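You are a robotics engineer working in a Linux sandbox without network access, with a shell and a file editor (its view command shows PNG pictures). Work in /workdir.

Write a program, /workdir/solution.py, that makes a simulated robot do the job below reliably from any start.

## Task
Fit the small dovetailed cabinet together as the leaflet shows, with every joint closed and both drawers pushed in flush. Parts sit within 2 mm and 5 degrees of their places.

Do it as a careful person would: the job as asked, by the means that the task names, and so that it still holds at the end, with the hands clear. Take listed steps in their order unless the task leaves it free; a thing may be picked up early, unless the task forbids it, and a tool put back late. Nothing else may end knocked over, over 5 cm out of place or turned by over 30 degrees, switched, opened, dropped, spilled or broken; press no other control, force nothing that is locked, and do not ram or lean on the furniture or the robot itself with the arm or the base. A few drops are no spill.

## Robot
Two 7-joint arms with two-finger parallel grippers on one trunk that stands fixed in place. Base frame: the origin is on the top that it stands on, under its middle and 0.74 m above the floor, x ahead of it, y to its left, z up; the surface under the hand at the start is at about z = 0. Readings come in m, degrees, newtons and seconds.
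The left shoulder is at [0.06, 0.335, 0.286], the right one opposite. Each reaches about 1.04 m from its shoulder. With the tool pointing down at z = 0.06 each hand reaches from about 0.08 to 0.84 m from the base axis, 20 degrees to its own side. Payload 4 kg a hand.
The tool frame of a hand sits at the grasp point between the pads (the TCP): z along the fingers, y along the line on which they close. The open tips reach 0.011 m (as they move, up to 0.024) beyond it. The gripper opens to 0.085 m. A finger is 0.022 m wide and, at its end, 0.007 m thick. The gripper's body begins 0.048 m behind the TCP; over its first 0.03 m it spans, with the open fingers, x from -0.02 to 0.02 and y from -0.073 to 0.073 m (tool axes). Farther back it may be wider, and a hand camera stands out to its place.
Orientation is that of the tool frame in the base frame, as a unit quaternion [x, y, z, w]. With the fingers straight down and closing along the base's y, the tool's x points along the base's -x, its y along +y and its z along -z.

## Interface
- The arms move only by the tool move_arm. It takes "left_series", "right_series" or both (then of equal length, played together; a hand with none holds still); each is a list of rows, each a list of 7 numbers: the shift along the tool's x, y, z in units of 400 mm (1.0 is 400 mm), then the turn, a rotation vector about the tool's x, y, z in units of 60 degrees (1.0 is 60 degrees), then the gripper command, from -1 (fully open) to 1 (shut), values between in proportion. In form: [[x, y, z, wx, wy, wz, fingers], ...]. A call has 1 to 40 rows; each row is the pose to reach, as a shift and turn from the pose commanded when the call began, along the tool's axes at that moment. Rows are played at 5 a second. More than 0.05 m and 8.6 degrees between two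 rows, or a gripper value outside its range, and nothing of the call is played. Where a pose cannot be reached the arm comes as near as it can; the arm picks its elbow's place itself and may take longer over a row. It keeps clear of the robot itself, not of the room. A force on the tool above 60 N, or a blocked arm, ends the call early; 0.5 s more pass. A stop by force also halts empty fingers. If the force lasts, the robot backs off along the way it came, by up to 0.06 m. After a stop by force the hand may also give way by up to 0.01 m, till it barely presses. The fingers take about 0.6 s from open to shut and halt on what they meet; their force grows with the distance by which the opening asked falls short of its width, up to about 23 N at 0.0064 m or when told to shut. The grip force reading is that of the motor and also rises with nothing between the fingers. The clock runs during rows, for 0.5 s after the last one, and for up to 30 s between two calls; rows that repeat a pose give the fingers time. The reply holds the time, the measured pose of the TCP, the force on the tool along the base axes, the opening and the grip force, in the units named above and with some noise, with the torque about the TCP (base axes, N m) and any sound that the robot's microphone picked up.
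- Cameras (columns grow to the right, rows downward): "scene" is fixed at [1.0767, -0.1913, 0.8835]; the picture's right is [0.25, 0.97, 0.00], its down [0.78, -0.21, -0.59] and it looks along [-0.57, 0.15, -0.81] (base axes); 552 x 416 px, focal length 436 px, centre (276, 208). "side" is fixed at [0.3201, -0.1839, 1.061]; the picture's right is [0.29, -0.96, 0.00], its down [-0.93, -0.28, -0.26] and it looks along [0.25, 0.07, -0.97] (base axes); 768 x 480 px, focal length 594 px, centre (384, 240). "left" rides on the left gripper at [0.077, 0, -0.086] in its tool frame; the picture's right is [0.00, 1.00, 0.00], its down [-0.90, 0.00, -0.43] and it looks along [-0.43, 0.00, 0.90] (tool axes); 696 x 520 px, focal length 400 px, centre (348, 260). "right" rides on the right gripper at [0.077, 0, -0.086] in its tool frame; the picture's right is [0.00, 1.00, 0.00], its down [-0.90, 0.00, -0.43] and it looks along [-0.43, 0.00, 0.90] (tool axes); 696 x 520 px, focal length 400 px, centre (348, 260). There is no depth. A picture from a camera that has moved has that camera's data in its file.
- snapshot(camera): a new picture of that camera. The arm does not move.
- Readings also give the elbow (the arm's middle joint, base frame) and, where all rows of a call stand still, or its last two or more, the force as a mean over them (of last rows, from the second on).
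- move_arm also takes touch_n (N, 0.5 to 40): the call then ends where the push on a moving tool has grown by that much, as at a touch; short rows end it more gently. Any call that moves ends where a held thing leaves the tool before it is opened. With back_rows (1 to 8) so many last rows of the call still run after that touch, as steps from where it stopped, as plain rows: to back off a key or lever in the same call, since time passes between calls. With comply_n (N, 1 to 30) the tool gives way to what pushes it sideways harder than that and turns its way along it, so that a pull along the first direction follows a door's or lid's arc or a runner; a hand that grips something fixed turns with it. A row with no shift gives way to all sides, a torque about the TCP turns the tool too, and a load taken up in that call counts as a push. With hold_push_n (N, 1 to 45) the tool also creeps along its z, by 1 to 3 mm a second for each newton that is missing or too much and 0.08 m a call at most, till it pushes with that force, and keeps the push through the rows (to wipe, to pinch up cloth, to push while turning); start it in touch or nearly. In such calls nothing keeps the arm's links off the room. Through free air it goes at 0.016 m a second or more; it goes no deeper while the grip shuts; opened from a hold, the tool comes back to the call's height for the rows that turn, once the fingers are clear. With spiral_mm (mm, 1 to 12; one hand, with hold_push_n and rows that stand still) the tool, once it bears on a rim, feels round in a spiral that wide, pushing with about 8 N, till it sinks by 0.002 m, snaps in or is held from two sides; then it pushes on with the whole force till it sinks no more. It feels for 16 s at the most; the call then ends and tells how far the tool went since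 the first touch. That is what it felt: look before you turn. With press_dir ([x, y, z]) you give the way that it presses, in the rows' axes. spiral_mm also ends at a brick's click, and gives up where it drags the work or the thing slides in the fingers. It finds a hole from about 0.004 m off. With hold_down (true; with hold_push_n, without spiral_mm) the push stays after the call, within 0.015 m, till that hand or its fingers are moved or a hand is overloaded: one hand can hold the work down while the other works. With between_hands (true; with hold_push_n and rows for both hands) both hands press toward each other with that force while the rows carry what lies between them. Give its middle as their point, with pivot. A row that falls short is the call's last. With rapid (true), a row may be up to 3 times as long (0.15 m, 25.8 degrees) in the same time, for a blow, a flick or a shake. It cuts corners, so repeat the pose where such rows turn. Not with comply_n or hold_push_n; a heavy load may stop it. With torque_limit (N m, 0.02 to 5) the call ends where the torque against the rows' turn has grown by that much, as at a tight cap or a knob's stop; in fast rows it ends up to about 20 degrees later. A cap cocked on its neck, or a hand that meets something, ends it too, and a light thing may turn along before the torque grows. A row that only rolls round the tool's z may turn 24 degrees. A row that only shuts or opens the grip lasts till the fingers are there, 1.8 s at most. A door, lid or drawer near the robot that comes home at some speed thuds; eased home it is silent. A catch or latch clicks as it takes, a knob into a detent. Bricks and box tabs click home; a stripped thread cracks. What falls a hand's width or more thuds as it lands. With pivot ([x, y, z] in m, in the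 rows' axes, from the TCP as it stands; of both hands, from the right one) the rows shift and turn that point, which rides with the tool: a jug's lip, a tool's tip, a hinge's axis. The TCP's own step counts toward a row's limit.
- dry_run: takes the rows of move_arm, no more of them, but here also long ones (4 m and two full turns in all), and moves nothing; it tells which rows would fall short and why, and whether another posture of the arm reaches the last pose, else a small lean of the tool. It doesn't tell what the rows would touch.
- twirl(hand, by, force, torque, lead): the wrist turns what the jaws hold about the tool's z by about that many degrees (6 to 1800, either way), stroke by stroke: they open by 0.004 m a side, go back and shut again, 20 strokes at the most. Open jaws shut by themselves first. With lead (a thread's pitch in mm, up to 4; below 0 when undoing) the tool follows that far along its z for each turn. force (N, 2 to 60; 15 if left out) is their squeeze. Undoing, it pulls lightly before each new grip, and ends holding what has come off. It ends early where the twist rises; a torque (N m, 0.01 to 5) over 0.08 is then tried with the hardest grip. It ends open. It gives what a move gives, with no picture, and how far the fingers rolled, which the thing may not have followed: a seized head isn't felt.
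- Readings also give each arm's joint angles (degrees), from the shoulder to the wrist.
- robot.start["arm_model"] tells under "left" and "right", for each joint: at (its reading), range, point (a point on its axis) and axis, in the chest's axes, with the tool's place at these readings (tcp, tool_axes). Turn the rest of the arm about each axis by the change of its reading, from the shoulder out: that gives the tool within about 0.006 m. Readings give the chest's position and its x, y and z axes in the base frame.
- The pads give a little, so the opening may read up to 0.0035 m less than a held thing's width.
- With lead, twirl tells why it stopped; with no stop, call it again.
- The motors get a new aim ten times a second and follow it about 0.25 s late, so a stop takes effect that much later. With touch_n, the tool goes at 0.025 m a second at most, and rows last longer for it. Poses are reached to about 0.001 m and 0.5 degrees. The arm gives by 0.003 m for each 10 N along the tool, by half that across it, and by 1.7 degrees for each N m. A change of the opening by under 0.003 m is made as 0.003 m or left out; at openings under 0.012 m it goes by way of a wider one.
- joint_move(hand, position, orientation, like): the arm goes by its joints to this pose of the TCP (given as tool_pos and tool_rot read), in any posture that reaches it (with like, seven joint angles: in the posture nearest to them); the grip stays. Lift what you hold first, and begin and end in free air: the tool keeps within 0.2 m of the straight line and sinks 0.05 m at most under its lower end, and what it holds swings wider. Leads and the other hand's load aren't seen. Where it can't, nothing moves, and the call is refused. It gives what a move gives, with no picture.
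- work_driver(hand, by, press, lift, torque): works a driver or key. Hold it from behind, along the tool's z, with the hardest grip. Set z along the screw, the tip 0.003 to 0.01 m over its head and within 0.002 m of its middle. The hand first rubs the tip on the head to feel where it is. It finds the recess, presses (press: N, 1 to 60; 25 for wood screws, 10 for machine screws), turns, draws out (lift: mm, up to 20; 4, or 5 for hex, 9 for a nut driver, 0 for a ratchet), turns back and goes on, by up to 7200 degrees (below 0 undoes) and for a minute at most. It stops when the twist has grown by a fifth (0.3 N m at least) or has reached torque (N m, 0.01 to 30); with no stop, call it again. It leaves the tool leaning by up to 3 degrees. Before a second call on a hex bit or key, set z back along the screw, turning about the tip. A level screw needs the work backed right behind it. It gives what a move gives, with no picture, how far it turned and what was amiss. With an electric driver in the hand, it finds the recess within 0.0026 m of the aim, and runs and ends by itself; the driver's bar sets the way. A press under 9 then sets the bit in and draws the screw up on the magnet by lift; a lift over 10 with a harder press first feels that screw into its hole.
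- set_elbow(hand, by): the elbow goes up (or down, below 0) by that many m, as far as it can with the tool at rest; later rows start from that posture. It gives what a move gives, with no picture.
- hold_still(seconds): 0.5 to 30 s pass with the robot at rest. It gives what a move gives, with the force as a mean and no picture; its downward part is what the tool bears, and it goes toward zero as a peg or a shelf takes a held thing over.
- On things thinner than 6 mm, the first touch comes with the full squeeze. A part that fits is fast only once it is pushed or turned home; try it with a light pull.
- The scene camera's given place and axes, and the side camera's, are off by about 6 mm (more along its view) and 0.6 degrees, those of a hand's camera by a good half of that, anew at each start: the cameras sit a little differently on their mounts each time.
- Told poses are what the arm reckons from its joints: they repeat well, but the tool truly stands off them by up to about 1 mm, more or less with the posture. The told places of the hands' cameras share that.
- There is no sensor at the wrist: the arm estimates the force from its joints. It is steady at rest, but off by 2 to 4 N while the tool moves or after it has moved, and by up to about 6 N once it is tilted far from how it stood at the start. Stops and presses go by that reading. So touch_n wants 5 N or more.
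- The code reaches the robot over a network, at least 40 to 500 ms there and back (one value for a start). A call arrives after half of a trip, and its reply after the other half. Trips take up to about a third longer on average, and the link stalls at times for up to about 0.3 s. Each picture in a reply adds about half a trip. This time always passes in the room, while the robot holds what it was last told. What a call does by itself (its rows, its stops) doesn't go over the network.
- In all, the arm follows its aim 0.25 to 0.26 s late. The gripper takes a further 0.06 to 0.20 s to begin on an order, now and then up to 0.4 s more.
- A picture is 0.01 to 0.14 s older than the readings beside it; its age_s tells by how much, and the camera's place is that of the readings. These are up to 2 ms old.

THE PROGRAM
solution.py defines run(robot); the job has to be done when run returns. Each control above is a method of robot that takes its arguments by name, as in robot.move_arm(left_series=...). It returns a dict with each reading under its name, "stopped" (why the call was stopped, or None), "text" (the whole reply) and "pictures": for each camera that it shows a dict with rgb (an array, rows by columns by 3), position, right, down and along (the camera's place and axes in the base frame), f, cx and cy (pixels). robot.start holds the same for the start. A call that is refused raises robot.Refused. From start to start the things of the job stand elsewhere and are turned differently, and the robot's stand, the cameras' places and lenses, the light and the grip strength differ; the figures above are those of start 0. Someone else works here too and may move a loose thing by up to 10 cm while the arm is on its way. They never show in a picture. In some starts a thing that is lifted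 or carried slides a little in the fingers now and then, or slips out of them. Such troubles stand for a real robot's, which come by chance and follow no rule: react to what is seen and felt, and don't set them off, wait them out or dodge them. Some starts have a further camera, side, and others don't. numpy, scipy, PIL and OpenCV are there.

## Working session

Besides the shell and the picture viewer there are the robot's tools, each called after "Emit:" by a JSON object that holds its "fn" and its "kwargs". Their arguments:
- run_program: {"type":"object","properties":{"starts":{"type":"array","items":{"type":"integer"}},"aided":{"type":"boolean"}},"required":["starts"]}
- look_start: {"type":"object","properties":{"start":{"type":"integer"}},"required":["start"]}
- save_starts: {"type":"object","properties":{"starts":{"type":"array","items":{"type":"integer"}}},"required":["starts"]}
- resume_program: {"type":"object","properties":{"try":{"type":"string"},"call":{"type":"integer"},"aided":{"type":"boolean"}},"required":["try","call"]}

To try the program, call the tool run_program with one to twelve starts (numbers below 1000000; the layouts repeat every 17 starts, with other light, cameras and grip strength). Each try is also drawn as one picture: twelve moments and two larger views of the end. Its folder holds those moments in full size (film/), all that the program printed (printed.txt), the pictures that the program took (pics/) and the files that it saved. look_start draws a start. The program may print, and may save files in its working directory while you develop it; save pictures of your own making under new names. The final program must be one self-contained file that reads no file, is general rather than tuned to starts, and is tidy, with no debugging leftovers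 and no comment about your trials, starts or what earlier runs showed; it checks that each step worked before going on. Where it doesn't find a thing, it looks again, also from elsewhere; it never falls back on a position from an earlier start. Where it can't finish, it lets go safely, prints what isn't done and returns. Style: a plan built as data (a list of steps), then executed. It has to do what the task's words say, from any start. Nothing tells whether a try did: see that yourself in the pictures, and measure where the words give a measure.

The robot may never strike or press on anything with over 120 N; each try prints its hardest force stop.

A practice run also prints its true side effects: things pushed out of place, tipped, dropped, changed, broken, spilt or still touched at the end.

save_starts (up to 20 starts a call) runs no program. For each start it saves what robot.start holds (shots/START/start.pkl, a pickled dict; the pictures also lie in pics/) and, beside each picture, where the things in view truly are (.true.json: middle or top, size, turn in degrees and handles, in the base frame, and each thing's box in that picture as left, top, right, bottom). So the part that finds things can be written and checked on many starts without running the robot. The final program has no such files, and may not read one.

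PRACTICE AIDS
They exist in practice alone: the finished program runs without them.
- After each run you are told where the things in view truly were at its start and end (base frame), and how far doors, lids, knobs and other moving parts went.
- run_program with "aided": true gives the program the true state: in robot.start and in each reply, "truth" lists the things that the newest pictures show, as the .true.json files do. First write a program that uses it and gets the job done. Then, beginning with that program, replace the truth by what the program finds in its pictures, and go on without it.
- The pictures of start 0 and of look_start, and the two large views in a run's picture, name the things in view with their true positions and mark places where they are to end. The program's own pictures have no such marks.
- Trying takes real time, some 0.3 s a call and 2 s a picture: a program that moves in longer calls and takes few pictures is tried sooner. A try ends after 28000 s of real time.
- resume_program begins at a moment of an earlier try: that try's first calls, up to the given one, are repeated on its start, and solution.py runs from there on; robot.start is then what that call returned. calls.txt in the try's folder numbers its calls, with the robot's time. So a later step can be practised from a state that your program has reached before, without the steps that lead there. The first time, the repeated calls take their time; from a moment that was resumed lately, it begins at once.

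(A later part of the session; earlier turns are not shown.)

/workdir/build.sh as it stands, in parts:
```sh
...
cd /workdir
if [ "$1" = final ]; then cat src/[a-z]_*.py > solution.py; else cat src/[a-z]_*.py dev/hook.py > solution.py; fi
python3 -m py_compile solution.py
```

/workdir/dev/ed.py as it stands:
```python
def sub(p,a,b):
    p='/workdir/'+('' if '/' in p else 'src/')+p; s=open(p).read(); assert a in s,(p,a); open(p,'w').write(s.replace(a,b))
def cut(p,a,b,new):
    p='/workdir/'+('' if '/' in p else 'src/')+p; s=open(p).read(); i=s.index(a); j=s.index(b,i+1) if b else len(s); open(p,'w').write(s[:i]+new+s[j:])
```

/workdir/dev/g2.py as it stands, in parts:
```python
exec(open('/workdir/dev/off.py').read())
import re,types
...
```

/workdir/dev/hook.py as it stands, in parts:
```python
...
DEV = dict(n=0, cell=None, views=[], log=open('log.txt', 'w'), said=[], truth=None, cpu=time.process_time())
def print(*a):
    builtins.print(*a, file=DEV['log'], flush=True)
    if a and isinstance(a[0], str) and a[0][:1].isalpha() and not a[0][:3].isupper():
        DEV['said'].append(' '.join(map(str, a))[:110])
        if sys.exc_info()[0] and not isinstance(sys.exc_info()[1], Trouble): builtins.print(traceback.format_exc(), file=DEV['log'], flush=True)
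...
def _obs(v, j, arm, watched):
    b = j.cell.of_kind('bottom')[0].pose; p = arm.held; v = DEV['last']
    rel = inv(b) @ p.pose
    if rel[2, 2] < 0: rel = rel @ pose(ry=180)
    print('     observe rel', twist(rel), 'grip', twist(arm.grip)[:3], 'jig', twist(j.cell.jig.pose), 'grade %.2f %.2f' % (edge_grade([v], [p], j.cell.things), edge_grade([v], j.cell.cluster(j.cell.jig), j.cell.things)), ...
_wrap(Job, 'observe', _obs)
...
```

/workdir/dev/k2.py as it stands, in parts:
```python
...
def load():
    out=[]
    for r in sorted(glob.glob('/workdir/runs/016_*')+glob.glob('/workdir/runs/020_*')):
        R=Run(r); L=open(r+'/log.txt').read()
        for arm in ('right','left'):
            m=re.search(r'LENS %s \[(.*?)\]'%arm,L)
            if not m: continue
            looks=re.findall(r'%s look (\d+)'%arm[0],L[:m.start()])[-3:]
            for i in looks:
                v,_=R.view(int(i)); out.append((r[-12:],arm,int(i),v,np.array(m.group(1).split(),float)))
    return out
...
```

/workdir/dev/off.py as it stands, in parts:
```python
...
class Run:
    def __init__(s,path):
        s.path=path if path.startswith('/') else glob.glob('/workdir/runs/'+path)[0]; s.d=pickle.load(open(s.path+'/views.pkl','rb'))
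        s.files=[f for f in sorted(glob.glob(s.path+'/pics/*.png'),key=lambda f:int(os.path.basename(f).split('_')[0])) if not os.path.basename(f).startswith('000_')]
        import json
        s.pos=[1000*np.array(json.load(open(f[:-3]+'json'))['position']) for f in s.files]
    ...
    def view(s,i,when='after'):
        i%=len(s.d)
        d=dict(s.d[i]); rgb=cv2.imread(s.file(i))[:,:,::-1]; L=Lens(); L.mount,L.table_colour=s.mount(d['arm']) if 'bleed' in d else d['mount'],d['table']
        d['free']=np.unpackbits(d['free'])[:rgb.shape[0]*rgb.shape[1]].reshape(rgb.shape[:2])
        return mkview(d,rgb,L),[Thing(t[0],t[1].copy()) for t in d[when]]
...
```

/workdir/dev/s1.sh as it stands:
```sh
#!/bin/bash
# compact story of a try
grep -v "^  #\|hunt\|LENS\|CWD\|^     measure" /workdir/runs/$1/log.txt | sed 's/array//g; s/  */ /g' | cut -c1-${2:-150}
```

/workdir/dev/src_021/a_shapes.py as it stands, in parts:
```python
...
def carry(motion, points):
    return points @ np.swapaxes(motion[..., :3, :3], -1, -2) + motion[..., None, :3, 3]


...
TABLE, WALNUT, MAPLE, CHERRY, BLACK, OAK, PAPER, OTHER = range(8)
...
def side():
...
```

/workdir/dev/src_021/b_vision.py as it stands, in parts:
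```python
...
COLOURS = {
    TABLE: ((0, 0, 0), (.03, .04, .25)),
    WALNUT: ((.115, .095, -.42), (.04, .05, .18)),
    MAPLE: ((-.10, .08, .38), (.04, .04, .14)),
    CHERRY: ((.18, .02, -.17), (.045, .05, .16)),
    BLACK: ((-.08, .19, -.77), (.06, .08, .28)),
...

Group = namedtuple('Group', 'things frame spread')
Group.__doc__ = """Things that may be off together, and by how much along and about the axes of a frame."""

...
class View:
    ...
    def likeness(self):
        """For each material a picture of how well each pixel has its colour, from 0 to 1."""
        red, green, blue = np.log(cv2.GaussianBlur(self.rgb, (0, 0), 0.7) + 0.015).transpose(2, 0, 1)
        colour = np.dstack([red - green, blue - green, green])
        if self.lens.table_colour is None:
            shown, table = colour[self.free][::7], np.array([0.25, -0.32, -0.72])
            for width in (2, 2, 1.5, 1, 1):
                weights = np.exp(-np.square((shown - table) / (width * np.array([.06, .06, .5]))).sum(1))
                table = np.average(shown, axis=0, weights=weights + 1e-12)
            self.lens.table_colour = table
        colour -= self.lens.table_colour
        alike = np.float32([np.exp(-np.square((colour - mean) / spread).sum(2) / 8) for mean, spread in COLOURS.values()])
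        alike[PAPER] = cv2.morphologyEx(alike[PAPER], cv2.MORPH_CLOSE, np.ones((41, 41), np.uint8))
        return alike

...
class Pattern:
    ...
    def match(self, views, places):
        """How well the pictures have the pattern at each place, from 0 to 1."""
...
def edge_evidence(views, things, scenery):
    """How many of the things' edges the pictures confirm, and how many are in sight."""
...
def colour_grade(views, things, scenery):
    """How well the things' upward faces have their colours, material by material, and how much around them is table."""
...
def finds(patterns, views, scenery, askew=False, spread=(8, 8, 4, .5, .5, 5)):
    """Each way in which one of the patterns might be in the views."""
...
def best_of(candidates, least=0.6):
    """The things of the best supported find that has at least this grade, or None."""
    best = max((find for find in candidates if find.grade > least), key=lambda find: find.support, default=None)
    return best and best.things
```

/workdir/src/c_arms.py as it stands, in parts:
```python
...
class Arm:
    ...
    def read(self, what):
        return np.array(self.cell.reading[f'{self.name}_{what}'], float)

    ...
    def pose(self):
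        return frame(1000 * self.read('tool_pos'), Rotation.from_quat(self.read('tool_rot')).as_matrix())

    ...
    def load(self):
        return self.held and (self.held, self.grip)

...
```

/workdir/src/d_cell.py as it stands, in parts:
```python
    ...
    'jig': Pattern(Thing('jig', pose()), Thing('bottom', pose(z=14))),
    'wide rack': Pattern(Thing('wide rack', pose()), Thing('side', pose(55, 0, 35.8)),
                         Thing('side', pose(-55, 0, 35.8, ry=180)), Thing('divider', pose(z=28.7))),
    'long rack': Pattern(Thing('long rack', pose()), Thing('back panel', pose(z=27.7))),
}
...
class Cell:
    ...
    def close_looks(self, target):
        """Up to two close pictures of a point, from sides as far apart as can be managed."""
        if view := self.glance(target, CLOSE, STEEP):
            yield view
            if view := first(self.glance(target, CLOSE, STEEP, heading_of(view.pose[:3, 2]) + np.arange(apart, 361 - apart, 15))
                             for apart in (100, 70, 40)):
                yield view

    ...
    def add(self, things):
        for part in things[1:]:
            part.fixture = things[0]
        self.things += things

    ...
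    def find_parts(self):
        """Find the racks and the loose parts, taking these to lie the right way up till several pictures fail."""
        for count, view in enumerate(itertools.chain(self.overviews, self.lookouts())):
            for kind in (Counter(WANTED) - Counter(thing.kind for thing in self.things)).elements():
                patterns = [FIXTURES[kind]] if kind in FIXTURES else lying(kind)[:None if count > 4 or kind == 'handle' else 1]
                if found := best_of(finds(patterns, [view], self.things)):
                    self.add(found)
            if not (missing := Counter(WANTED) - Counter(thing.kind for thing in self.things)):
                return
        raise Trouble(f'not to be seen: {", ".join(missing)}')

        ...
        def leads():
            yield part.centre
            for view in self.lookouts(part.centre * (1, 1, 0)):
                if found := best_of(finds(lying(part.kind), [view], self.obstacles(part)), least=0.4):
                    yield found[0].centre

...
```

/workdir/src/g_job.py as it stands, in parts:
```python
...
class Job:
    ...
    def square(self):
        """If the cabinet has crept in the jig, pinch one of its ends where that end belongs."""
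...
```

```bash
cd /workdir && cat > dev/c3.py <<'EOF'
# colour grade of the found things in the overview pictures of some runs
exec(open('/workdir/dev/off.py').read())
import collections
for run in sorted(glob.glob('/workdir/runs/02[0-9]_*')+glob.glob('/workdir/runs/016_*')):
    if not os.path.exists(run+'/views.pkl'): continue
    R=Run(run); k=next((i for i,d in enumerate(R.d) if len(d['after'])>=13),None)
    if k is None: continue
    th=R.view(k)[1]; own=collections.defaultdict(list)
    for i in range(min(k+1,9)):
        v=R.view(i)[0]; tc=v.likeness; tc=v.lens.table_colour
        for g in [[t] for t in th if t.kind in('drawer','top','handle','leaflet')]+[[t for t in th if t.kind in ks] for ks in (('jig','bottom'),('wide rack','side','divider'),('long rack','back panel'))]:
            c,s=edge_evidence([v],g,th)
            if s>7 and c/s>.4: own[g[0].kind].append(colour_grade([v],g,th)[0])
    print(os.path.basename(run)[:13].ljust(13),tc.round(2),' '.join('%s %.2f/%.2f'%(k[:4],min(own[k]),max(own[k])) for k in sorted(own)),flush=True)
EOF
OMP_NUM_THREADS=1 python3 dev/c3.py > /tmp/c3_before.txt 2>&1; cat > /tmp/e5.py <<'EOF'
exec(open('/workdir/dev/ed.py').read())
cut('b_vision.py',"        colour -= self.lens.table_colour\n","        alike[PAPER] =",
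'''        glare, alike = ((self.rgb[..., :1] - 0.8) / 0.15).clip(0, 1) * GLARE, []
        for mean, spread in COLOURS.values():
            off = colour - self.lens.table_colour - mean
            off -= off.clip(glare.clip(None, 0), glare.clip(0, None)) * (mean[2] > 0)
            alike.append(np.exp(-np.square(off / spread).sum(2) / 8))
        alike = np.float32(alike)
''')
sub('b_vision.py',"\nGroup = namedtuple","# How far those of a pale face may be off where it is too bright for the camera's red.\nGLARE = np.array([-.14, .06, .1])\n\nGroup = namedtuple")
EOF
python3 /tmp/e5.py; OMP_NUM_THREADS=1 python3 dev/c3.py > /tmp/c3_after.txt 2>&1; cat /tmp/c3_before.txt; echo; diff /tmp/c3_before.txt /tmp/c3_after.txt | grep '^>'
```

```text
016_start43   [ 0.24 -0.32 -0.77] draw 0.67/0.86 jig 0.63/0.83 long 0.76/0.76 top 0.71/0.91 wide 0.75/0.83
016_start44   [ 0.26 -0.37 -0.82] draw 0.80/0.85 hand 0.60/0.60 jig 0.42/0.83 long 0.68/0.76 top 0.80/0.94 wide 0.76/0.80
016_start45   [ 0.18 -0.29 -0.64] draw 0.82/0.88 jig 0.63/0.76 top 0.74/0.82
016_start46   [ 0.25 -0.33 -0.62] draw 0.64/0.85 hand 0.75/0.76 jig 0.47/0.80 long 0.60/0.83 top 0.72/0.84 wide 0.76/0.83
016_start47   [ 0.27 -0.4  -0.6 ] draw 0.63/0.85 jig 0.43/0.78 long 0.74/0.79 top 0.55/0.85 wide 0.59/0.76
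016_start48   [ 0.21 -0.29 -0.55] draw 0.44/0.64 jig 0.49/0.77 long 0.65/0.79 top 0.73/0.88 wide 0.66/0.76
016_start49   [ 0.29 -0.34 -0.93] draw 0.31/0.91 jig 0.61/0.81 long 0.76/0.82 wide 0.70/0.70
016_start51   [ 0.27 -0.37 -0.65] draw 0.30/0.89 jig 0.39/0.83 long 0.62/0.79 top 0.39/0.79 wide 0.63/0.81
016_start59   [ 0.18 -0.3  -0.49] draw 0.33/0.55 jig 0.44/0.85 long 0.57/0.72 wide 0.60/0.72
016_start67   [ 0.22 -0.33 -0.61] draw 0.74/0.90 hand 0.36/0.58 jig 0.45/0.83 long 0.51/0.51 top 0.74/0.93 wide 0.67/0.67
020_start103  [ 0.25 -0.32 -0.68] draw 0.66/0.90 hand 0.74/0.84 jig 0.52/0.82 long 0.66/0.74 top 0.71/0.74 wide 0.74/0.80
020_start112  [ 0.28 -0.36 -0.39] draw 0.62/0.85 hand 0.67/0.76 jig 0.55/0.78 long 0.62/0.82 top 0.49/0.83 wide 0.57/0.57
020_start114  [ 0.22 -0.27 -0.59] draw 0.44/0.72 jig 0.45/0.73 long 0.64/0.64 wide 0.77/0.77
020_start116  [ 0.26 -0.31 -0.75] draw 0.84/0.89 hand 0.68/0.71 jig 0.49/0.83 long 0.69/0.72 top 0.72/0.92 wide 0.76/0.80
020_start118  [ 0.26 -0.35 -0.91] draw 0.81/0.89 hand 0.64/0.64 jig 0.42/0.81 top 0.65/0.92 wide 0.81/0.81
021_start119  [ 0.28 -0.33 -0.51] draw 0.25/0.50 jig 0.71/0.84 long 0.61/0.80 top 0.72/0.90 wide 0.66/0.73
021_start120  [ 0.24 -0.31 -0.53] draw 0.42/0.85 jig 0.79/0.83 long 0.72/0.75 top 0.85/0.89 wide 0.76/0.77
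021_start121  [ 0.24 -0.33 -0.54] draw 0.29/0.89 jig 0.71/0.82 long 0.66/0.82 top 0.66/0.93 wide 0.69/0.82
021_start122  [ 0.2  -0.31 -0.77] draw 0.76/0.90 jig 0.77/0.84 long 0.82/0.83 top 0.90/0.90 wide 0.84/0.84
021_start123  [ 0.2  -0.29 -0.42] draw 0.78/0.82 jig 0.68/0.75 long 0.78/0.78 top 0.80/0.80 wide 0.77/0.77
021_start124  [ 0.21 -0.33 -0.72] draw 0.86/0.89 jig 0.79/0.84 long 0.79/0.82 top 0.77/0.91 wide 0.79/0.79
021_start131  [ 0.25 -0.36 -0.76] draw 0.84/0.92 jig 0.78/0.86 long 0.62/0.82 top 0.88/0.91 wide 0.76/0.88
021_start135  [ 0.24 -0.34 -0.61] draw 0.35/0.76 hand 0.53/0.60 jig 0.75/0.78 long 0.75/0.77 top 0.85/0.92 wide 0.82/0.82

> 016_start43   [ 0.24 -0.32 -0.77] draw 0.67/0.87 jig 0.63/0.83 long 0.76/0.76 top 0.71/0.91 wide 0.76/0.83
> 016_start44   [ 0.26 -0.37 -0.82] draw 0.81/0.86 hand 0.60/0.60 jig 0.42/0.83 long 0.68/0.76 top 0.80/0.94 wide 0.78/0.82
> 016_start45   [ 0.18 -0.29 -0.64] draw 0.84/0.89 jig 0.63/0.76 top 0.74/0.82
> 016_start46   [ 0.25 -0.33 -0.62] draw 0.75/0.88 hand 0.75/0.76 jig 0.47/0.80 long 0.60/0.83 top 0.72/0.84 wide 0.79/0.84
> 016_start47   [ 0.27 -0.4  -0.6 ] draw 0.63/0.92 jig 0.43/0.79 long 0.74/0.79 top 0.55/0.85 wide 0.60/0.80
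> 016_start48   [ 0.21 -0.29 -0.55] draw 0.45/0.66 jig 0.49/0.77 long 0.65/0.79 top 0.73/0.88 wide 0.66/0.79
> 016_start49   [ 0.29 -0.34 -0.93] draw 0.33/0.91 jig 0.61/0.81 long 0.76/0.82 wide 0.70/0.70
> 016_start51   [ 0.27 -0.37 -0.65] draw 0.30/0.93 jig 0.39/0.83 long 0.62/0.79 top 0.39/0.79 wide 0.63/0.82
> 016_start59   [ 0.18 -0.3  -0.49] draw 0.46/0.58 jig 0.44/0.85 long 0.57/0.72 wide 0.67/0.78
> 016_start67   [ 0.22 -0.33 -0.61] draw 0.86/0.93 hand 0.36/0.58 jig 0.45/0.83 long 0.51/0.51 top 0.74/0.93 wide 0.68/0.68
> 020_start103  [ 0.25 -0.32 -0.68] draw 0.68/0.92 hand 0.74/0.84 jig 0.52/0.82 long 0.66/0.74 top 0.71/0.74 wide 0.78/0.85
> 020_start112  [ 0.28 -0.36 -0.39] draw 0.63/0.85 hand 0.67/0.76 jig 0.60/0.80 long 0.62/0.82 top 0.49/0.83 wide 0.75/0.84
> 020_start114  [ 0.22 -0.27 -0.59] draw 0.44/0.80 jig 0.45/0.74 long 0.64/0.64 wide 0.77/0.80
> 020_start116  [ 0.26 -0.31 -0.75] draw 0.85/0.91 hand 0.68/0.71 jig 0.49/0.84 long 0.69/0.72 top 0.72/0.92 wide 0.78/0.83
> 021_start119  [ 0.28 -0.33 -0.51] draw 0.33/0.87 jig 0.77/0.85 long 0.61/0.80 top 0.72/0.90 wide 0.78/0.87
> 021_start120  [ 0.24 -0.31 -0.53] draw 0.42/0.89 jig 0.79/0.83 long 0.72/0.75 top 0.85/0.89 wide 0.77/0.81
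> 021_start121  [ 0.24 -0.33 -0.54] draw 0.77/0.93 jig 0.71/0.83 long 0.66/0.82 top 0.66/0.93 wide 0.70/0.86
> 021_start122  [ 0.2  -0.31 -0.77] draw 0.83/0.90 jig 0.77/0.84 long 0.82/0.83 top 0.90/0.90 wide 0.85/0.85
> 021_start123  [ 0.2  -0.29 -0.42] draw 0.81/0.90 jig 0.68/0.75 long 0.78/0.78 top 0.80/0.80 wide 0.86/0.86
> 021_start124  [ 0.21 -0.33 -0.72] draw 0.89/0.89 jig 0.80/0.84 long 0.79/0.82 top 0.77/0.91 wide 0.81/0.81
> 021_start131  [ 0.25 -0.36 -0.76] draw 0.84/0.93 jig 0.78/0.86 long 0.62/0.82 top 0.88/0.91 wide 0.78/0.90
> 021_start135  [ 0.24 -0.34 -0.61] draw 0.78/0.91 hand 0.53/0.61 jig 0.75/0.78 long 0.75/0.77 top 0.85/0.92 wide 0.83/0.83
```

```bash
cd /workdir && python3 -c "
import json,glob
print(json.load(open(glob.glob('shots/0/pics/*side.true.json')[0]))['things'][0])" && cat > /tmp/e6.py <<'EOF'
exec(open('/workdir/dev/ed.py').read())
sub('d_cell.py','''        """Find the racks and the loose parts, taking these to lie the right way up till several pictures fail."""''',
'''        """Find the racks and the loose parts. Once several pictures have failed, try other ways up and follow faint leads."""''')
sub('d_cell.py','''                if found := best_of(finds(patterns, [view], self.things)):
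                    self.add(found)
''','''                candidates = list(finds(patterns, [view], self.things))
                if count > 4 and not best_of(candidates) and (lead := best_of(candidates, least=0.35)):
                    views = list(self.close_looks(lead[0].centre))
                    candidates = views and finds(patterns, views, self.things)
                if found := best_of(candidates):
                    self.add(found)
''')
sub('dev/hook.py',"    print('     observe rel'","""    if DEV['truth']:
        tr = DEV['truth']; tr = tr['things'] if isinstance(tr, dict) else tr
        bs = [t for t in tr if t['name'] == 'cabinet bottom']; ps = sorted((t for t in tr if p.kind in t['name']), key=lambda t: norm(1000 * np.array(t['centre']) - p.centre))
        if bs and ps: print('     TRUE    rel', carry(inv(pose(*1000 * np.array(bs[0]['centre']), rz=bs[0]['yaw'])), 1000 * np.array([ps[0]['centre']]))[0], 'tilt', ps[0].get('tilt'), 'yaw %.1f' % ((ps[0]['yaw'] - bs[0]['yaw'] + 90) % 180 - 90))
    print('     observe rel'""")
EOF
python3 /tmp/e6.py && ./build.sh
```

```text
{'name': 'cabinet top', 'centre': [0.632, 0.143, 0.005], 'size': [0.14, 0.06, 0.01], 'yaw': 161.0, 'tilt': 0, 'foot_top_z': [0.0, 0.01], 'box': [233, 152, 300, 225]}
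```

Emit:
{"fn": "run_program", "kwargs": {"starts": [135,124,114,116], "aided": true}}

```text
start 135: the program ran to its end; ended at 711 s after 382 calls; force stops 0; side effects: none; picture: runs/022_start135/film.png
truly, at the start (base frame, m): cabinet top middle [0.319, -0.148, 0.005], turned -1.0 degrees; cabinet side middle [0.265, 0.355, 0.036], turned 90.0 degrees; small drawer middle [0.244, -0.32, 0.02], turned -127.0 degrees; cabinet side middle [0.265, 0.245, 0.036], turned -90.0 degrees; small drawer middle [0.181, -0.22, 0.02], turned -55.0 degrees; divider middle [0.265, 0.3, 0.029], turned -90.0 degrees; back panel middle [0.417, 0.3, 0.028], turned -90.0 degrees; cabinet handle middle [0.43, 0.017, 0.009], turned -53.0 degrees; leaflet middle [0.644, 0.032, 0.133], turned -100.0 degrees; cabinet bottom middle [0.345, 0.07, 0.014], turned -90.0 degrees
truly, at the end (base frame, m): cabinet top middle [0.346, 0.071, 0.064], turned -90.0 degrees; cabinet side middle [0.346, 0.136, 0.039], turned 90.0 degrees; small drawer middle [0.333, 0.039, 0.039], turned -90.0 degrees; cabinet side middle [0.345, 0.005, 0.039], turned -90.0 degrees; small drawer middle [0.334, 0.103, 0.039], turned -90.0 degrees; divider middle [0.341, 0.07, 0.039], turned -90.0 degrees; back panel middle [0.368, 0.07, 0.039], turned -90.0 degrees; cabinet handle middle [0.346, 0.071, 0.077], turned 90.0 degrees
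real 894 cpu 91 ['Trouble: the side slipped out of the right hand.', 'Trouble: the fingers have no room at the handle.', 'The cabinet is together.']

start 124: the program ran to its end; ended at 614 s after 330 calls; force stops 0; side effects: none; picture: runs/022_start124/film.png
truly, at the start (base frame, m): cabinet top middle [0.293, -0.15, 0.005], turned 42.0 degrees; cabinet side middle [0.165, 0.305, 0.036], turned 90.0 degrees; small drawer middle [0.166, -0.302, 0.02], turned 163.0 degrees; cabinet side middle [0.165, 0.195, 0.036], turned -90.0 degrees; small drawer middle [0.135, -0.113, 0.02], turned -159.0 degrees; divider middle [0.165, 0.25, 0.029], turned -90.0 degrees; back panel middle [0.317, 0.25, 0.028], turned -90.0 degrees; cabinet handle middle [0.137, -0.019, 0.015], turned -44.0 degrees; leaflet middle [0.582, 0.021, 0.133], turned -90.0 degrees; cabinet bottom middle [0.245, 0.02, 0.014], turned -90.0 degrees
truly, at the end (base frame, m): cabinet top middle [0.245, 0.02, 0.064], turned -89.0 degrees; cabinet side middle [0.244, 0.085, 0.039], turned 90.0 degrees; small drawer middle [0.232, 0.052, 0.039], turned -89.0 degrees; cabinet side middle [0.246, -0.045, 0.039], turned -89.0 degrees; small drawer middle [0.233, -0.012, 0.039], turned -89.0 degrees; divider middle [0.24, 0.02, 0.039], turned -89.0 degrees; back panel middle [0.267, 0.02, 0.039], turned -89.0 degrees; cabinet handle middle [0.245, 0.02, 0.077], turned -89.0 degrees
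real 836 cpu 96 ['Trouble: the drawer is not where it was seen.', 'The cabinet is together.']

start 114: the program ran to its end; ended at 693 s after 372 calls; force stops 0; side effects: none; picture: runs/022_start114/film.png
truly, at the start (base frame, m): cabinet top middle [0.648, -0.142, 0.005], turned 14.0 degrees; cabinet side middle [0.295, -0.085, 0.036], turned 180.0 degrees; small drawer middle [0.826, -0.177, 0.02], turned 163.0 degrees; cabinet side middle [0.405, -0.085, 0.036], turned 0.0 degrees; small drawer middle [0.602, 0.135, 0.02], turned -156.0 degrees; divider middle [0.35, -0.085, 0.029], turned 0.0 degrees; back panel middle [0.35, 0.067, 0.028], turned 0.0 degrees; cabinet handle middle [0.582, -0.098, 0.015], turned -6.0 degrees; leaflet middle [0.625, 0.319, 0.133], turned 1.0 degrees; cabinet bottom middle [0.58, -0.005, 0.014], turned 0.0 degrees
truly, at the end (base frame, m): cabinet top middle [0.58, -0.005, 0.064], turned 0.0 degrees; cabinet side middle [0.516, -0.005, 0.039], turned 180.0 degrees; small drawer middle [0.549, -0.018, 0.039], turned 0.0 degrees; cabinet side middle [0.646, -0.005, 0.039], turned 0.0 degrees; small drawer middle [0.613, -0.018, 0.039], turned 0.0 degrees; divider middle [0.581, -0.011, 0.039], turned 0.0 degrees; back panel middle [0.581, 0.016, 0.039], turned 0.0 degrees; cabinet handle middle [0.58, -0.005, 0.077], turned 0.0 degrees
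real 893 cpu 105 ['Trouble: the back panel slipped out of the right hand.', 'Trouble: the top slipped out of the right hand.', 'The cabinet is together.']

start 116: the program ran to its end; ended at 533 s after 293 calls; force stops 0; side effects: none; picture: runs/022_start116/film.png
truly, at the start (base frame, m): cabinet top middle [0.118, -0.128, 0.005], turned -119.0 degrees; cabinet side middle [0.165, 0.255, 0.036], turned 90.0 degrees; small drawer middle [0.338, -0.22, 0.02], turned 99.0 degrees; cabinet side middle [0.165, 0.145, 0.036], turned -90.0 degrees; small drawer middle [0.184, -0.267, 0.02], turned -96.0 degrees; divider middle [0.165, 0.2, 0.029], turned -90.0 degrees; back panel middle [0.317, 0.2, 0.028], turned -90.0 degrees; cabinet handle middle [0.087, -0.095, 0.015], turned -113.0 degrees; leaflet middle [0.546, -0.076, 0.133], turned -98.0 degrees; cabinet bottom middle [0.245, -0.03, 0.014], turned -90.0 degrees
truly, at the end (base frame, m): cabinet top middle [0.243, -0.031, 0.064], turned -89.0 degrees; cabinet side middle [0.243, 0.035, 0.039], turned 91.0 degrees; small drawer middle [0.231, -0.063, 0.039], turned -89.0 degrees; cabinet side middle [0.244, -0.096, 0.039], turned -89.0 degrees; small drawer middle [0.231, 0.002, 0.039], turned -89.0 degrees; divider middle [0.237, -0.03, 0.039], turned -89.0 degrees; back panel middle [0.265, -0.031, 0.039], turned -89.0 degrees; cabinet handle middle [0.243, -0.031, 0.077], turned -89.0 degrees
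real 741 cpu 69 ['The cabinet is together.']
```

```bash
cd /workdir; for s in 135 124 114 116; do echo "#### $s"; dev/s1.sh 022_start$s 220 | sed -n '/fit (.back panel/,/= inspect/p' | sed 's/jig \[.*\] grade/g/' | awk '/TRUE/{t=$0;next} /observe/{print $0, t; t=""; next} /lag/{next} /INSPECT/{next} {print}' | sed 's/observe rel//; s/TRUE rel/ |/' | head -24; done
```

```text
#### 135
===== fit ('back panel',)
PICK back panel right cost 34 w 4 open 24 lean 10 grip [-2. -0. 23.] at [417. 300. 27.] 
WITNESS True
  [ 0.31 22.23 83.15 -0.14 -0.07 -0.25] grip [-1.63 -0.06 22.33] g 0.74 0.87 W   | [ 0. 22. 83.] tilt 0 yaw -1.0
  [ 0.23 22.09 67.66 -0.15 -0.05 -0.24] grip [-1.6 -0.05 22.11] g 0.83 0.88 W   | [ 0. 22. 68.] tilt 0 yaw -1.0
  [-0.34 22.02 60.79 -0.23 -0.1 -0.16] grip [-1.62 -0.05 22.19] g 0.81 0.88 W   | [-1. 22. 61.] tilt 0 yaw -1.0
  [ 0.41 22.18 56.06 -0.11 0.06 -0.16] grip [-1.56 -0.03 22.1 ] g 0.76 0.88 W   | [ 0. 22. 56.] tilt 0 yaw -1.0
  [-0.69 21.91 24.57 -0.31 0.09 -0.08] grip [-1.18 0.05 22.62] g 0.70 0.87 W   | [-1.38 21.98 25. ] tilt 0 yaw 0.0
SEATED back panel [-0.39 0.17 0.43 -0.21 0.08 0.1 ] [3. 4.]
===== fit ('divider',)
PICK divider right cost 29 w 8 open 28 lean 0 grip [ 0. -0. 25.] at [264. 299. 29.] 
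WITNESS True
  [ 0.04 -6.45 74.78 0.12 -0.14 0.21] grip [ 0.57 0.03 23.66] g 0.79 0.85 W   | [ 0.1 -6. 75. ] tilt 0 yaw 1.0
  [-0.36 -5.22 31.12 0.08 -0.17 0.11] grip [ 0.52 -0.04 23.72] g 0.72 0.85 W   | [-0.91 -5.02 31. ] tilt 0 yaw 1.0
  [-0.21 -5.5 24.62 -0.02 -0.19 -0.03] grip [ 0.55 -0.03 23.79] g 0.66 0.83 W   | [ 0. -6. 25.] tilt 0 yaw 0.0
SEATED divider [-0.21 -0.15 0.71 -0.02 0.02 -0.01] [7.2 7.8]
===== inspect 
#### 124
===== fit ('back panel',)
PICK back panel right cost 29 w 4 open 24 lean 0 grip [ 0. -0. 22.] at [316. 250. 27.] 
WITNESS True
  [-0.11 21.14 83.33 0.07 0.15 0.08] grip [-0.24 -0.19 21.48] g 0.85 0.88 W   | [ 0.37 21. 83. ] tilt 0 yaw 0.0
  [ 0.31 21.97 67.86 0.01 0.12 0.14] grip [-0.19 -0.2 21.42] g 0.80 0.87 W   | [ 0.38 22. 68. ] tilt 0 yaw 0.0
  [-0.18 21.99 61.57 0.1 0.41 0.15] grip [ 0.01 -0.16 21.07] g 0.76 0.87 W   | [ 0.38 22. 61. ] tilt 0 yaw 0.0
  [ 0.21 22.02 55.45 -0.48 -0.41 0.12] grip [-0.25 -0.21 21.45] g 0.76 0.85 W   | [ 0.38 22. 56. ] tilt 1 yaw 0.0
  [ 0.53 21.62 25.06 0.05 -0.45 0.04] grip [-0.4 -0.12 21.6 ] g 0.82 0.85 W   | [ 0.38 22. 25. ] tilt 0 yaw 0.0
SEATED back panel [-0.44 0.21 0.11 -0.02 -0.38 0.04] [2.9 4. ]
===== fit ('divider',)
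PICK divider right cost 32 w 8 open 28 lean 0 grip [-0. 0. 25.] at [165. 250. 29.] 
WITNESS True
  [ 0.3 -5.15 75.08 -0.06 -0.07 -0.05] grip [ 0.46 -0.02 23.61] g 0.76 0.87 W   | [-0.09 -5. 75. ] tilt 0 yaw -1.0
  [ 0.47 -5.96 31.01 0.41 -0.15 -0. ] grip [ 0.47 0.06 23.64] g 0.79 0.87 W   | [-0.1 -6. 31. ] tilt 0 yaw -1.0
  [ 0.08 -5.8 24.51 -0.61 0.25 -0.06] grip [ 0.4 0.11 23.77] g 0.78 0.87 W   | [-0.1 -6. 25. ] tilt 0 yaw -1.0
SEATED divider [-0.15 0.2 0.5 -0.05 -0.04 -0.1 ] [3.9 5. ]
===== inspect 
#### 114
===== fit ('back panel',)
PICK back panel right cost 22 w 4 open 24 lean 0 grip [-0. 0. 22.] at [350. 67. 26.] 
Trouble: the back panel slipped out of the right hand.
===== recover 
SEATED side [ 0.78 0.11 -0.15 0.05 -0.1 -0.07] [20. 24.1]
SEATED side [ 0.08 -0.25 0.35 0.08 0.07 0.05] [28.9 31.8]
===== fit ('back panel',)
PICK back panel right cost 26 w 4 open 24 lean 0 grip [-0. -0. 22.] at [348. 68. 28.] 
WITNESS True
  [-0.37 22.65 78.24 0.03 0.13 0.01] grip [-0.29 -0. 26.67] g 0.82 0.87 W   | [ 0. 23. 78.] tilt 0 yaw 0.0
  [ 0.61 21.63 67.81 0.07 -0.04 -0.01] grip [-0.35 -0.02 26.85] g 0.85 0.88 W   | [ 1. 22. 68.] tilt 0 yaw 0.0
  [ 0.93 21.83 61.34 0.1 0.02 0.01] grip [-0.34 -0.03 26.8 ] g 0.87 0.88 W   | [ 1. 22. 61.] tilt 0 yaw 0.0
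  [ 0.36 21.79 56.91 0.07 0.67 0.04] grip [ 0.1 0.1 25.97] g 0.73 0.88 W   | [ 1. 21. 56.] tilt 0 yaw 0.0
  [ 0.83 22.39 68.12 -0. 0.02 0.03] grip [-0.34 -0.02 26.79] g 0.83 0.87 W   | [ 1. 22. 68.] tilt 0 yaw 0.0
  [ 0.84 21.52 60.92 -0.03 0.03 0.01] grip [-0.32 -0.05 26.75] g 0.86 0.88 W   | [ 1. 21. 61.] tilt 0 yaw 0.0
  [ 0.4 21.38 55.66 0.08 0.41 -0.07] grip [-0.29 -0.01 26.67] g 0.82 0.87 W   | [ 0. 21. 56.] tilt 0 yaw 0.0
  [ 0.26 21.78 25.58 -0.15 -0.21 0.09] grip [-0.27 -0.04 26.66] g 0.80 0.86 W   | [ 1. 21. 25.] tilt 1 yaw 0.0
SEATED back panel [-0.64 -0.15 0.01 -0.05 0.21 -0.02] [4.5 5.6]
===== fit ('divider',)
PICK divider right cost 33 w 8 open 28 lean 0 grip [-0. 0. 25.] at [350. -85. 29.] 
WITNESS True
  [ 0.37 -5.59 74.74 -0.06 -0.28 0.22] grip [-0.15 0.05 24.38] g 0.88 0.88 W   | [ 1. -6. 75.] tilt 0 yaw 0.0
  [-0.34 -5.29 31.24 0.04 -0.08 0.1 ] grip [ 0.01 0.05 24.22] g 0.84 0.88 W   | [ 0. -6. 31.] tilt 0 yaw 0.0
  [ 0.23 -5.99 24.4 -0.09 -0.05 -0.03] grip [-0.21 0.23 24.48] g 0.75 0.88 W   | [ 0. -6. 25.] tilt 0 yaw 0.0
#### 116
===== fit ('back panel',)
PICK back panel right cost 31 w 4 open 24 lean 0 grip [-0. 0. 22.] at [315. 201. 27.] 
WITNESS True
  [ 0.23 21.82 83.05 -0.06 0.56 0.32] grip [-0.25 -0.1 21.37] g 0.79 0.88 W   | [ 0. 22. 83.] tilt 0 yaw 0.0
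  [ 0.41 21.67 67.98 -0.29 0.07 0.32] grip [-0.21 -0.06 21.17] g 0.76 0.87 W   | [ 0. 22. 68.] tilt 0 yaw 0.0
  [ 0.8 21.8 61.04 -0.58 0.04 0.3 ] grip [-0.22 -0.12 21.27] g 0.79 0.87 W   | [ 1. 22. 61.] tilt 0 yaw 0.0
  [ 0.5 21.62 55.93 -0.14 0.16 0.13] grip [-0.02 -0.18 20.99] g 0.68 0.86 W   | [ 1. 22. 56.] tilt 0 yaw 0.0
  [ 1.15 21.59 25.64 -0.06 -0.16 0.14] grip [-0.15 -0.09 20.87] g 0.63 0.85 W   | [ 1. 22. 25.] tilt 0 yaw 0.0
SEATED back panel [-0.64 -0.11 1.37 0.03 -0.58 -0.01] [4.7 5.6]
===== fit ('divider',)
PICK divider right cost 31 w 8 open 28 lean 0 grip [ 0. -0. 25.] at [164. 199. 29.] 
WITNESS True
  [-0.06 -5.71 74.96 0.27 0.02 0.2 ] grip [-0.61 0.11 24.14] g 0.74 0.86 W   | [ 0. -6. 75.] tilt 0 yaw 0.0
  [ 0.27 -5.4 31.34 0.33 0.02 0.03] grip [-0.65 0.04 24.18] g 0.72 0.85 W   | [ 0. -5. 32.] tilt 0 yaw 0.0
  [-0.08 -6.2 24.52 -0.11 0.18 0. ] grip [-0.7 0.03 24.32] g 0.73 0.84 W   | [ 0. -6. 25.] tilt 0 yaw 0.0
SEATED divider [-0.06 -0.91 0.76 0.37 0.09 0.01] [7. 7.7]
===== inspect 
```

```bash
cd /workdir && for r in runs/02[12]_*; do echo -n "$(basename $r): "; grep INSPECT $r/log.txt | awk '{printf "%.1f ", $NF}'; echo -n " | "; grep PUSHED $r/log.txt | awk '{printf "%.1f ", $3}'; echo -n "| pinch calls: "; sed -n '/= square/,/= withdraw/p' $r/log.txt | grep -c '#'; done; grep -n -B12 "no room at the handle" runs/022_start135/log.txt | cut -c1-150
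```

```text
021_start119: 0.3 1.4 1.4  | 1.5 0.3 2.1 0.7 | pinch calls: 0
021_start120: 0.8 0.7  | 1.6 0.2 2.0 0.5 | pinch calls: 0
021_start121: 0.5 0.7  | 1.6 0.4 2.1 -0.3 | pinch calls: 0
021_start122: 0.7 1.4 1.4  | 1.1 0.1 1.5 0.9 0.6 | pinch calls: 0
021_start123: 1.2 1.1 1.1 0.9  | 1.7 0.3 1.4 0.1 | pinch calls: 0
021_start124: 1.2 0.9 1.3 1.7 1.5  | 1.3 0.3 1.9 -0.2 | pinch calls: 15
021_start131: 0.5 0.4 0.4  | 1.7 0.4 1.2 0.1 | pinch calls: 0
021_start135: 3.6 2.7 2.5 2.0 2.1  | 2.0 0.6 1.5 0.0 | pinch calls: 13
022_start114: 0.5 0.0 0.1 0.4  | 0.7 0.1 0.7 -0.4 | pinch calls: 0
022_start116: 0.9 1.5  | 1.5 0.5 1.4 0.2 | pinch calls: 0
022_start124: 0.8 1.4 1.2  | 1.1 0.3 1.7 0.7 | pinch calls: 0
022_start135: 0.4 1.3 1.4 1.4  | 1.3 0.4 1.1 0.3 | pinch calls: 0
346-  #223 r move_  [345.4  69.4  81.7] F [ 0.5 -1.6 -0.1] w 72.0 t 389   
347-  #224 r move_  [345.9  58.5 145.2] F [-1.3 -1.5 -1. ] w 72.0 t 392   
348-  #225 r look 64 
349-SEATED top [-0.1   0.27  0.16 -0.1  -0.02 -0.02] [24.2 30.1]
350-===== fit ('handle',)
351-PICK handle left cost 154 w 72 open 85 lean 40 grip [ 1. -0. 20.] at [429.  16.   7.] 
352-  #226 r joint  [ 560.9 -329.3  755.3] q [   5.   -5.    4.   60.    1.   60. -132.] dq 5 w 72.0 t 396   
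353-  #227 l move_  [561.3 328.3 755.1] F [ 1.   0.4 -6.6] w 85.2 t 398   
354-  #228 l joint  [575.5 107.  399.9] q [ 14.  20.  -7.  69.  -7.  71. -38.] dq 1 w 85.2 t 400   
355-  #229 l joint  [472.   49.   73.6] q [ 16.  57.   0.  73. -32.  79. -38.] dq 0 w 85.2 t 402   
356-  #230 l look 65 
357-     measure handle [429.29  17.84   9.88  52.3  105.52  87.45] grade 0.81
358:Trouble: the fingers have no room at the handle.
```

View /workdir/runs/016_start67/film.png

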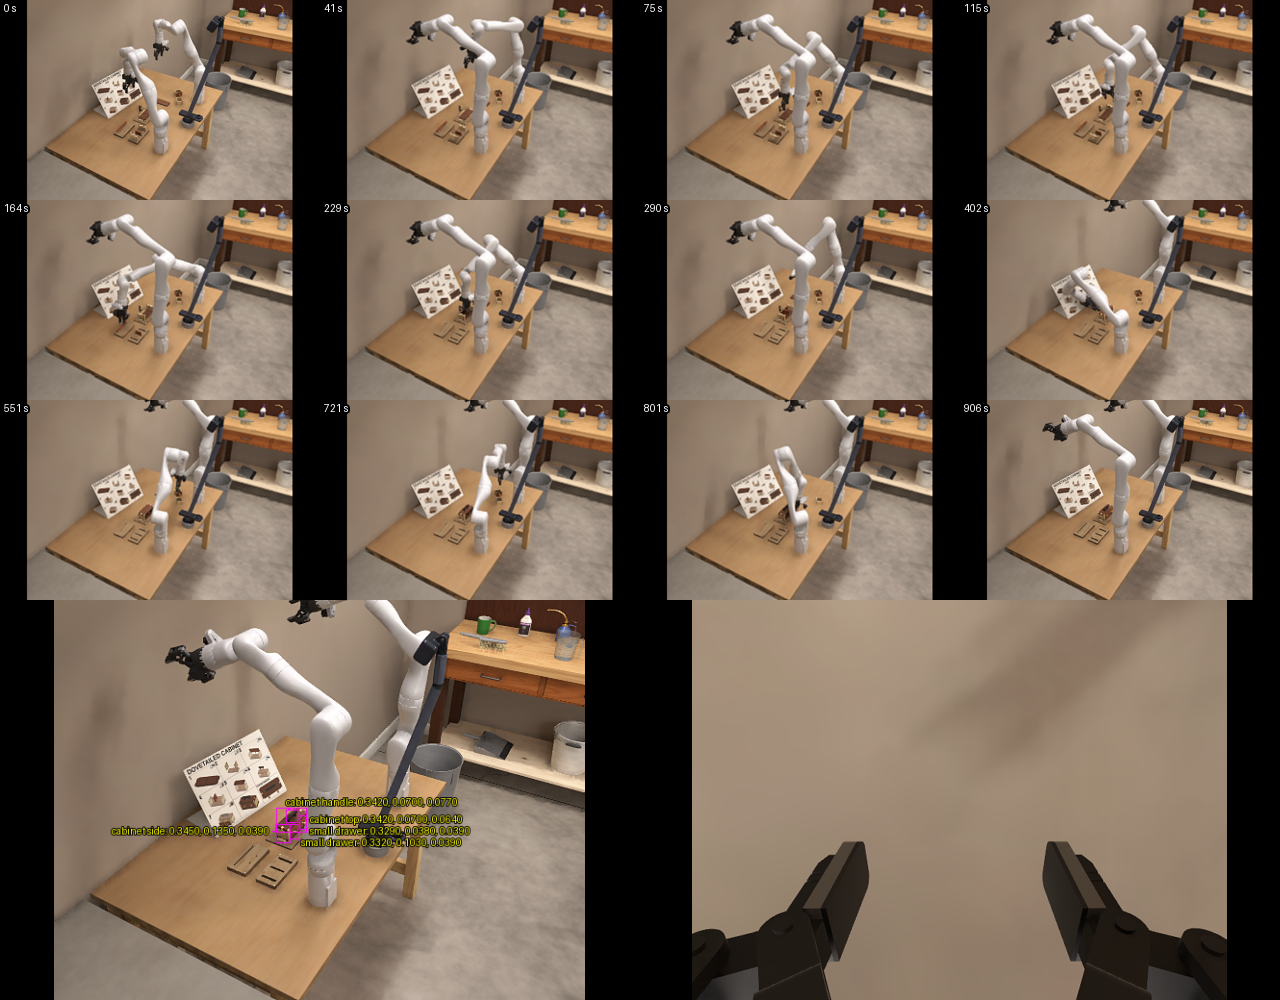

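```bash
cd /workdir && cat > dev/st1.py <<'EOF'
import glob,re,sys,os,numpy as np
tops=[]
for f in sorted(glob.glob('/workdir/runs/'+sys.argv[1]+'/log.txt')):
    L=open(f).read().split('\n'); held=None; out=[]
    for i,l in enumerate(L):
        if l.startswith('PICK'): kind=l.split()[1]; held=None; stage='app'; path=[]
        m=re.match(r'\s+#(\d+) (\w) (move_|joint)\s+(\{.*\})?\s*\[([^\]]*)\].* w ([\d.-]+) t (\d+)',l)
        if m and 'stage' in dir():
            p=np.array(m.group(5).split(),float); t=int(m.group(7))
            if stage=='app' and m.group(3)=='move_' and not m.group(4) and L[i-1].strip().startswith('measure') and p[2]<75: stage='held'; t0=t; path=[p]; arm=m.group(2)
            elif stage=='held' and m.group(2)==arm: path.append(p)
        if 'stage' in dir() and stage=='held':
            if 'slipped out' in l: out.append('%s SLIP after %d calls %ds at z%.0f moved %.0f'%(kind,len(path)-1,t-t0,path[-1][2],np.linalg.norm((path[-1]-path[0])[:2]))); stage=None
            elif 'observe' in l or 'PUTDOWN' in l: z=max(p[2] for p in path); tops.append((z,kind,os.path.basename(os.path.dirname(f)))); stage=None
    if out: print(f.split('/')[3],out)
z=np.array([t[0] for t in tops]); print(len(z),'carry heights',np.percentile(z,[25,50,75,90,97,100]).round()); print([(round(a),b,c[4:]) for a,b,c in sorted(tops)[::-1][:14]])
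EOF
python3 dev/st1.py '0[12][0-26]_*'
```

```text
016_start46 ['drawer SLIP after 3 calls 6s at z185 moved 55']
016_start48 ['side SLIP after 1 calls 3s at z127 moved 0']
020_start112 ['drawer SLIP after 2 calls 6s at z236 moved 188']
020_start116 ['top SLIP after 1 calls 2s at z78 moved 0']
021_start122 ['back SLIP after 1 calls 2s at z115 moved 0']
021_start123 ['drawer SLIP after 2 calls 5s at z136 moved 46', 'drawer SLIP after 1 calls 2s at z82 moved 0']
022_start114 ['back SLIP after 1 calls 2s at z102 moved 1', 'top SLIP after 1 calls 2s at z87 moved 0']
022_start135 ['side SLIP after 1 calls 2s at z128 moved 1']
217 carry heights [130. 140. 172. 220. 301. 754.]
[(754, 'drawer', 'start46'), (634, 'drawer', 'start124'), (485, 'drawer', 'start103'), (330, 'top', 'start103'), (321, 'drawer', 'start103'), (312, 'drawer', 'start114'), (302, 'drawer', 'start49'), (300, 'drawer', 'start114'), (280, 'handle', 'start67'), (276, 'drawer', 'start47'), (274, 'side', 'start48'), (263, 'handle', 'start135'), (236, 'drawer', 'start121'), (236, 'drawer', 'start51')]
```

```bash
cd /workdir && grep -n "PICK drawer" -A16 runs/02[12]_start124/log.txt | grep "PICK\|joint" | cut -c1-170 | sed 's/runs.//; s/log.txt//'
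```

```text
021_start124/:712:PICK drawer left cost 87 w 55 open 75 lean 0 grip [-9. -0. 25.] at [ 136. -114.   20.] 
021_start124/-713-  #399 r joint  [ 561.  -328.9  754.1] q [  1.  -5.   1.  60.  -0.  60. -48.] dq 1 w 84.0 t 602   CPU 9
021_start124/-715-  #401 l joint  [508.  -30.3 403.1] q [ 26.  15. -20.  81.  14.  54. 143.] dq 2 w 75.2 t 606   
021_start124/-716-  #402 l joint  [ 132.3 -106.3  109.6] q [ 58.  37. -34. 103.  26.  49. 144.] dq 1 w 75.2 t 608   
021_start124/-725-  #409 l joint  [149.3 -13.5 113.9] q [ 79.  23.  -1. 121.  11.  36.  91.] dq 1 w 54.8 t 620   
021_start124/:789:PICK drawer left cost 81 w 55 open 75 lean 10 grip [-6. -0. 28.] at [ 166. -304.   20.] 
021_start124/-791-  #443 l joint  [191.1 -84.7 125.1] q [ 72.  28.   0. 106.  -1.  43.  46.] dq 0 w 74.8 t 689   
021_start124/-792-  #444 l joint  [ 190.9 -154.7  121.3] q [ 74.  34.  -0.  96.  -2.  46. -19.] dq 0 w 74.8 t 693   
021_start124/-793-  #445 l joint  [ 184.  -220.7  116.7] q [ 76.  40.   1.  85.  -6.  48. -82.] dq 1 w 74.8 t 697   
021_start124/-794-  #446 l joint  [ 172.2 -283.1  110.1] q [  78.   46.    2.   74.   -8.   51. -145.] dq 1 w 74.8 t 701   
021_start124/-803-  #453 l joint  [ 217.  -329.9  163. ] q [  70.   47.   -0.   65.  -15.   54. -143.] dq 1 w 54.8 t 711   
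021_start124/-804-  #454 l joint  [ 225.1 -323.2  634. ] q [  51.   13.  -13.   76.  -63.   35. -142.] dq 2 w 54.8 t 714   
021_start124/-805-  #454 l joint  [ 225.1 -323.2  634. ] q [  51.   13.  -13.   76.  -63.   35. -142.] dq 81 w 54.8 t 714 STOP REFUSED  
022_start124/:344:PICK drawer left cost 58 w 55 open 75 lean 0 grip [-9. -0. 25.] at [ 135. -114.   19.] 
022_start124/-346-  #208 l joint  [ 131.7 -106.5  109.2] q [ 59.  36. -33. 103.  26.  48. 145.] dq 1 w 74.8 t 346   
022_start124/-355-  #215 l joint  [150.8 -13.6 114.9] q [ 80.  22.   0. 121.  10.  36.  91.] dq 0 w 55.2 t 360   
022_start124/:423:PICK drawer left cost 81 w 55 open 75 lean 10 grip [-6. -0. 28.] at [ 166. -303.   20.] 
022_start124/-425-  #249 l joint  [189.6 -84.9 125. ] q [ 72.  28.  -0. 106.  -1.  43.  45.] dq 1 w 75.2 t 426   
022_start124/-426-  #250 l joint  [ 189.3 -154.5  122. ] q [ 72.  34.  -2.  96.  -2.  46. -20.] dq 1 w 75.2 t 430   
022_start124/-427-  #251 l joint  [ 183.5 -220.9  117.4] q [ 76.  40.   0.  85.  -5.  48. -82.] dq 1 w 75.2 t 434   
022_start124/-428-  #252 l joint  [ 172.6 -282.9  110.2] q [  77.   46.    1.   74.   -8.   51. -145.] dq 1 w 75.2 t 438   
022_start124/:467:PICK drawer left cost 135 w 55 open 75 lean 10 grip [14.  0. 21.] at [ 156. -248.   20.] 
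022_start124/-468-  #274 r joint  [477.7  -2.  421.1] q [46.  7.  1. 88. 14. 53. 69.] dq 3 w 85.2 t 495   CPU 9
022_start124/-469-  #275 r joint  [ 560.9 -328.9  754.3] q [ 4. -5.  3. 60.  1. 61. 68.] dq 4 w 85.2 t 497   
022_start124/-471-  #277 l joint  [540.2 -69.7 440.4] q [ 38.  17.  -1.  74.  -4.  52. -46.] dq 1 w 75.2 t 504   
022_start124/-472-  #278 l joint  [ 166.  -221.2  102. ] q [75. 40. -1. 89. -7. 42. 40.] dq 1 w 75.2 t 509   
022_start124/-481-  #285 l joint  [ 413.8 -145.5   98. ] q [ 52.  37.   5. 107. -61.  12.  40.] dq 1 w 54.8 t 521   
022_start124/-482-  #285 l joint  [ 413.8 -145.5   98. ] q [ 52.  37.   5. 107. -61.  12.  40.] dq 62 w 54.8 t 521 STOP REFUSED  
022_start124/-483-  #285 l joint  [ 413.8 -145.5   98. ] q [ 52.  37.   5. 107. -61.  12.  40.] dq 31 w 54.8 t 521 STOP REFUSED  
```

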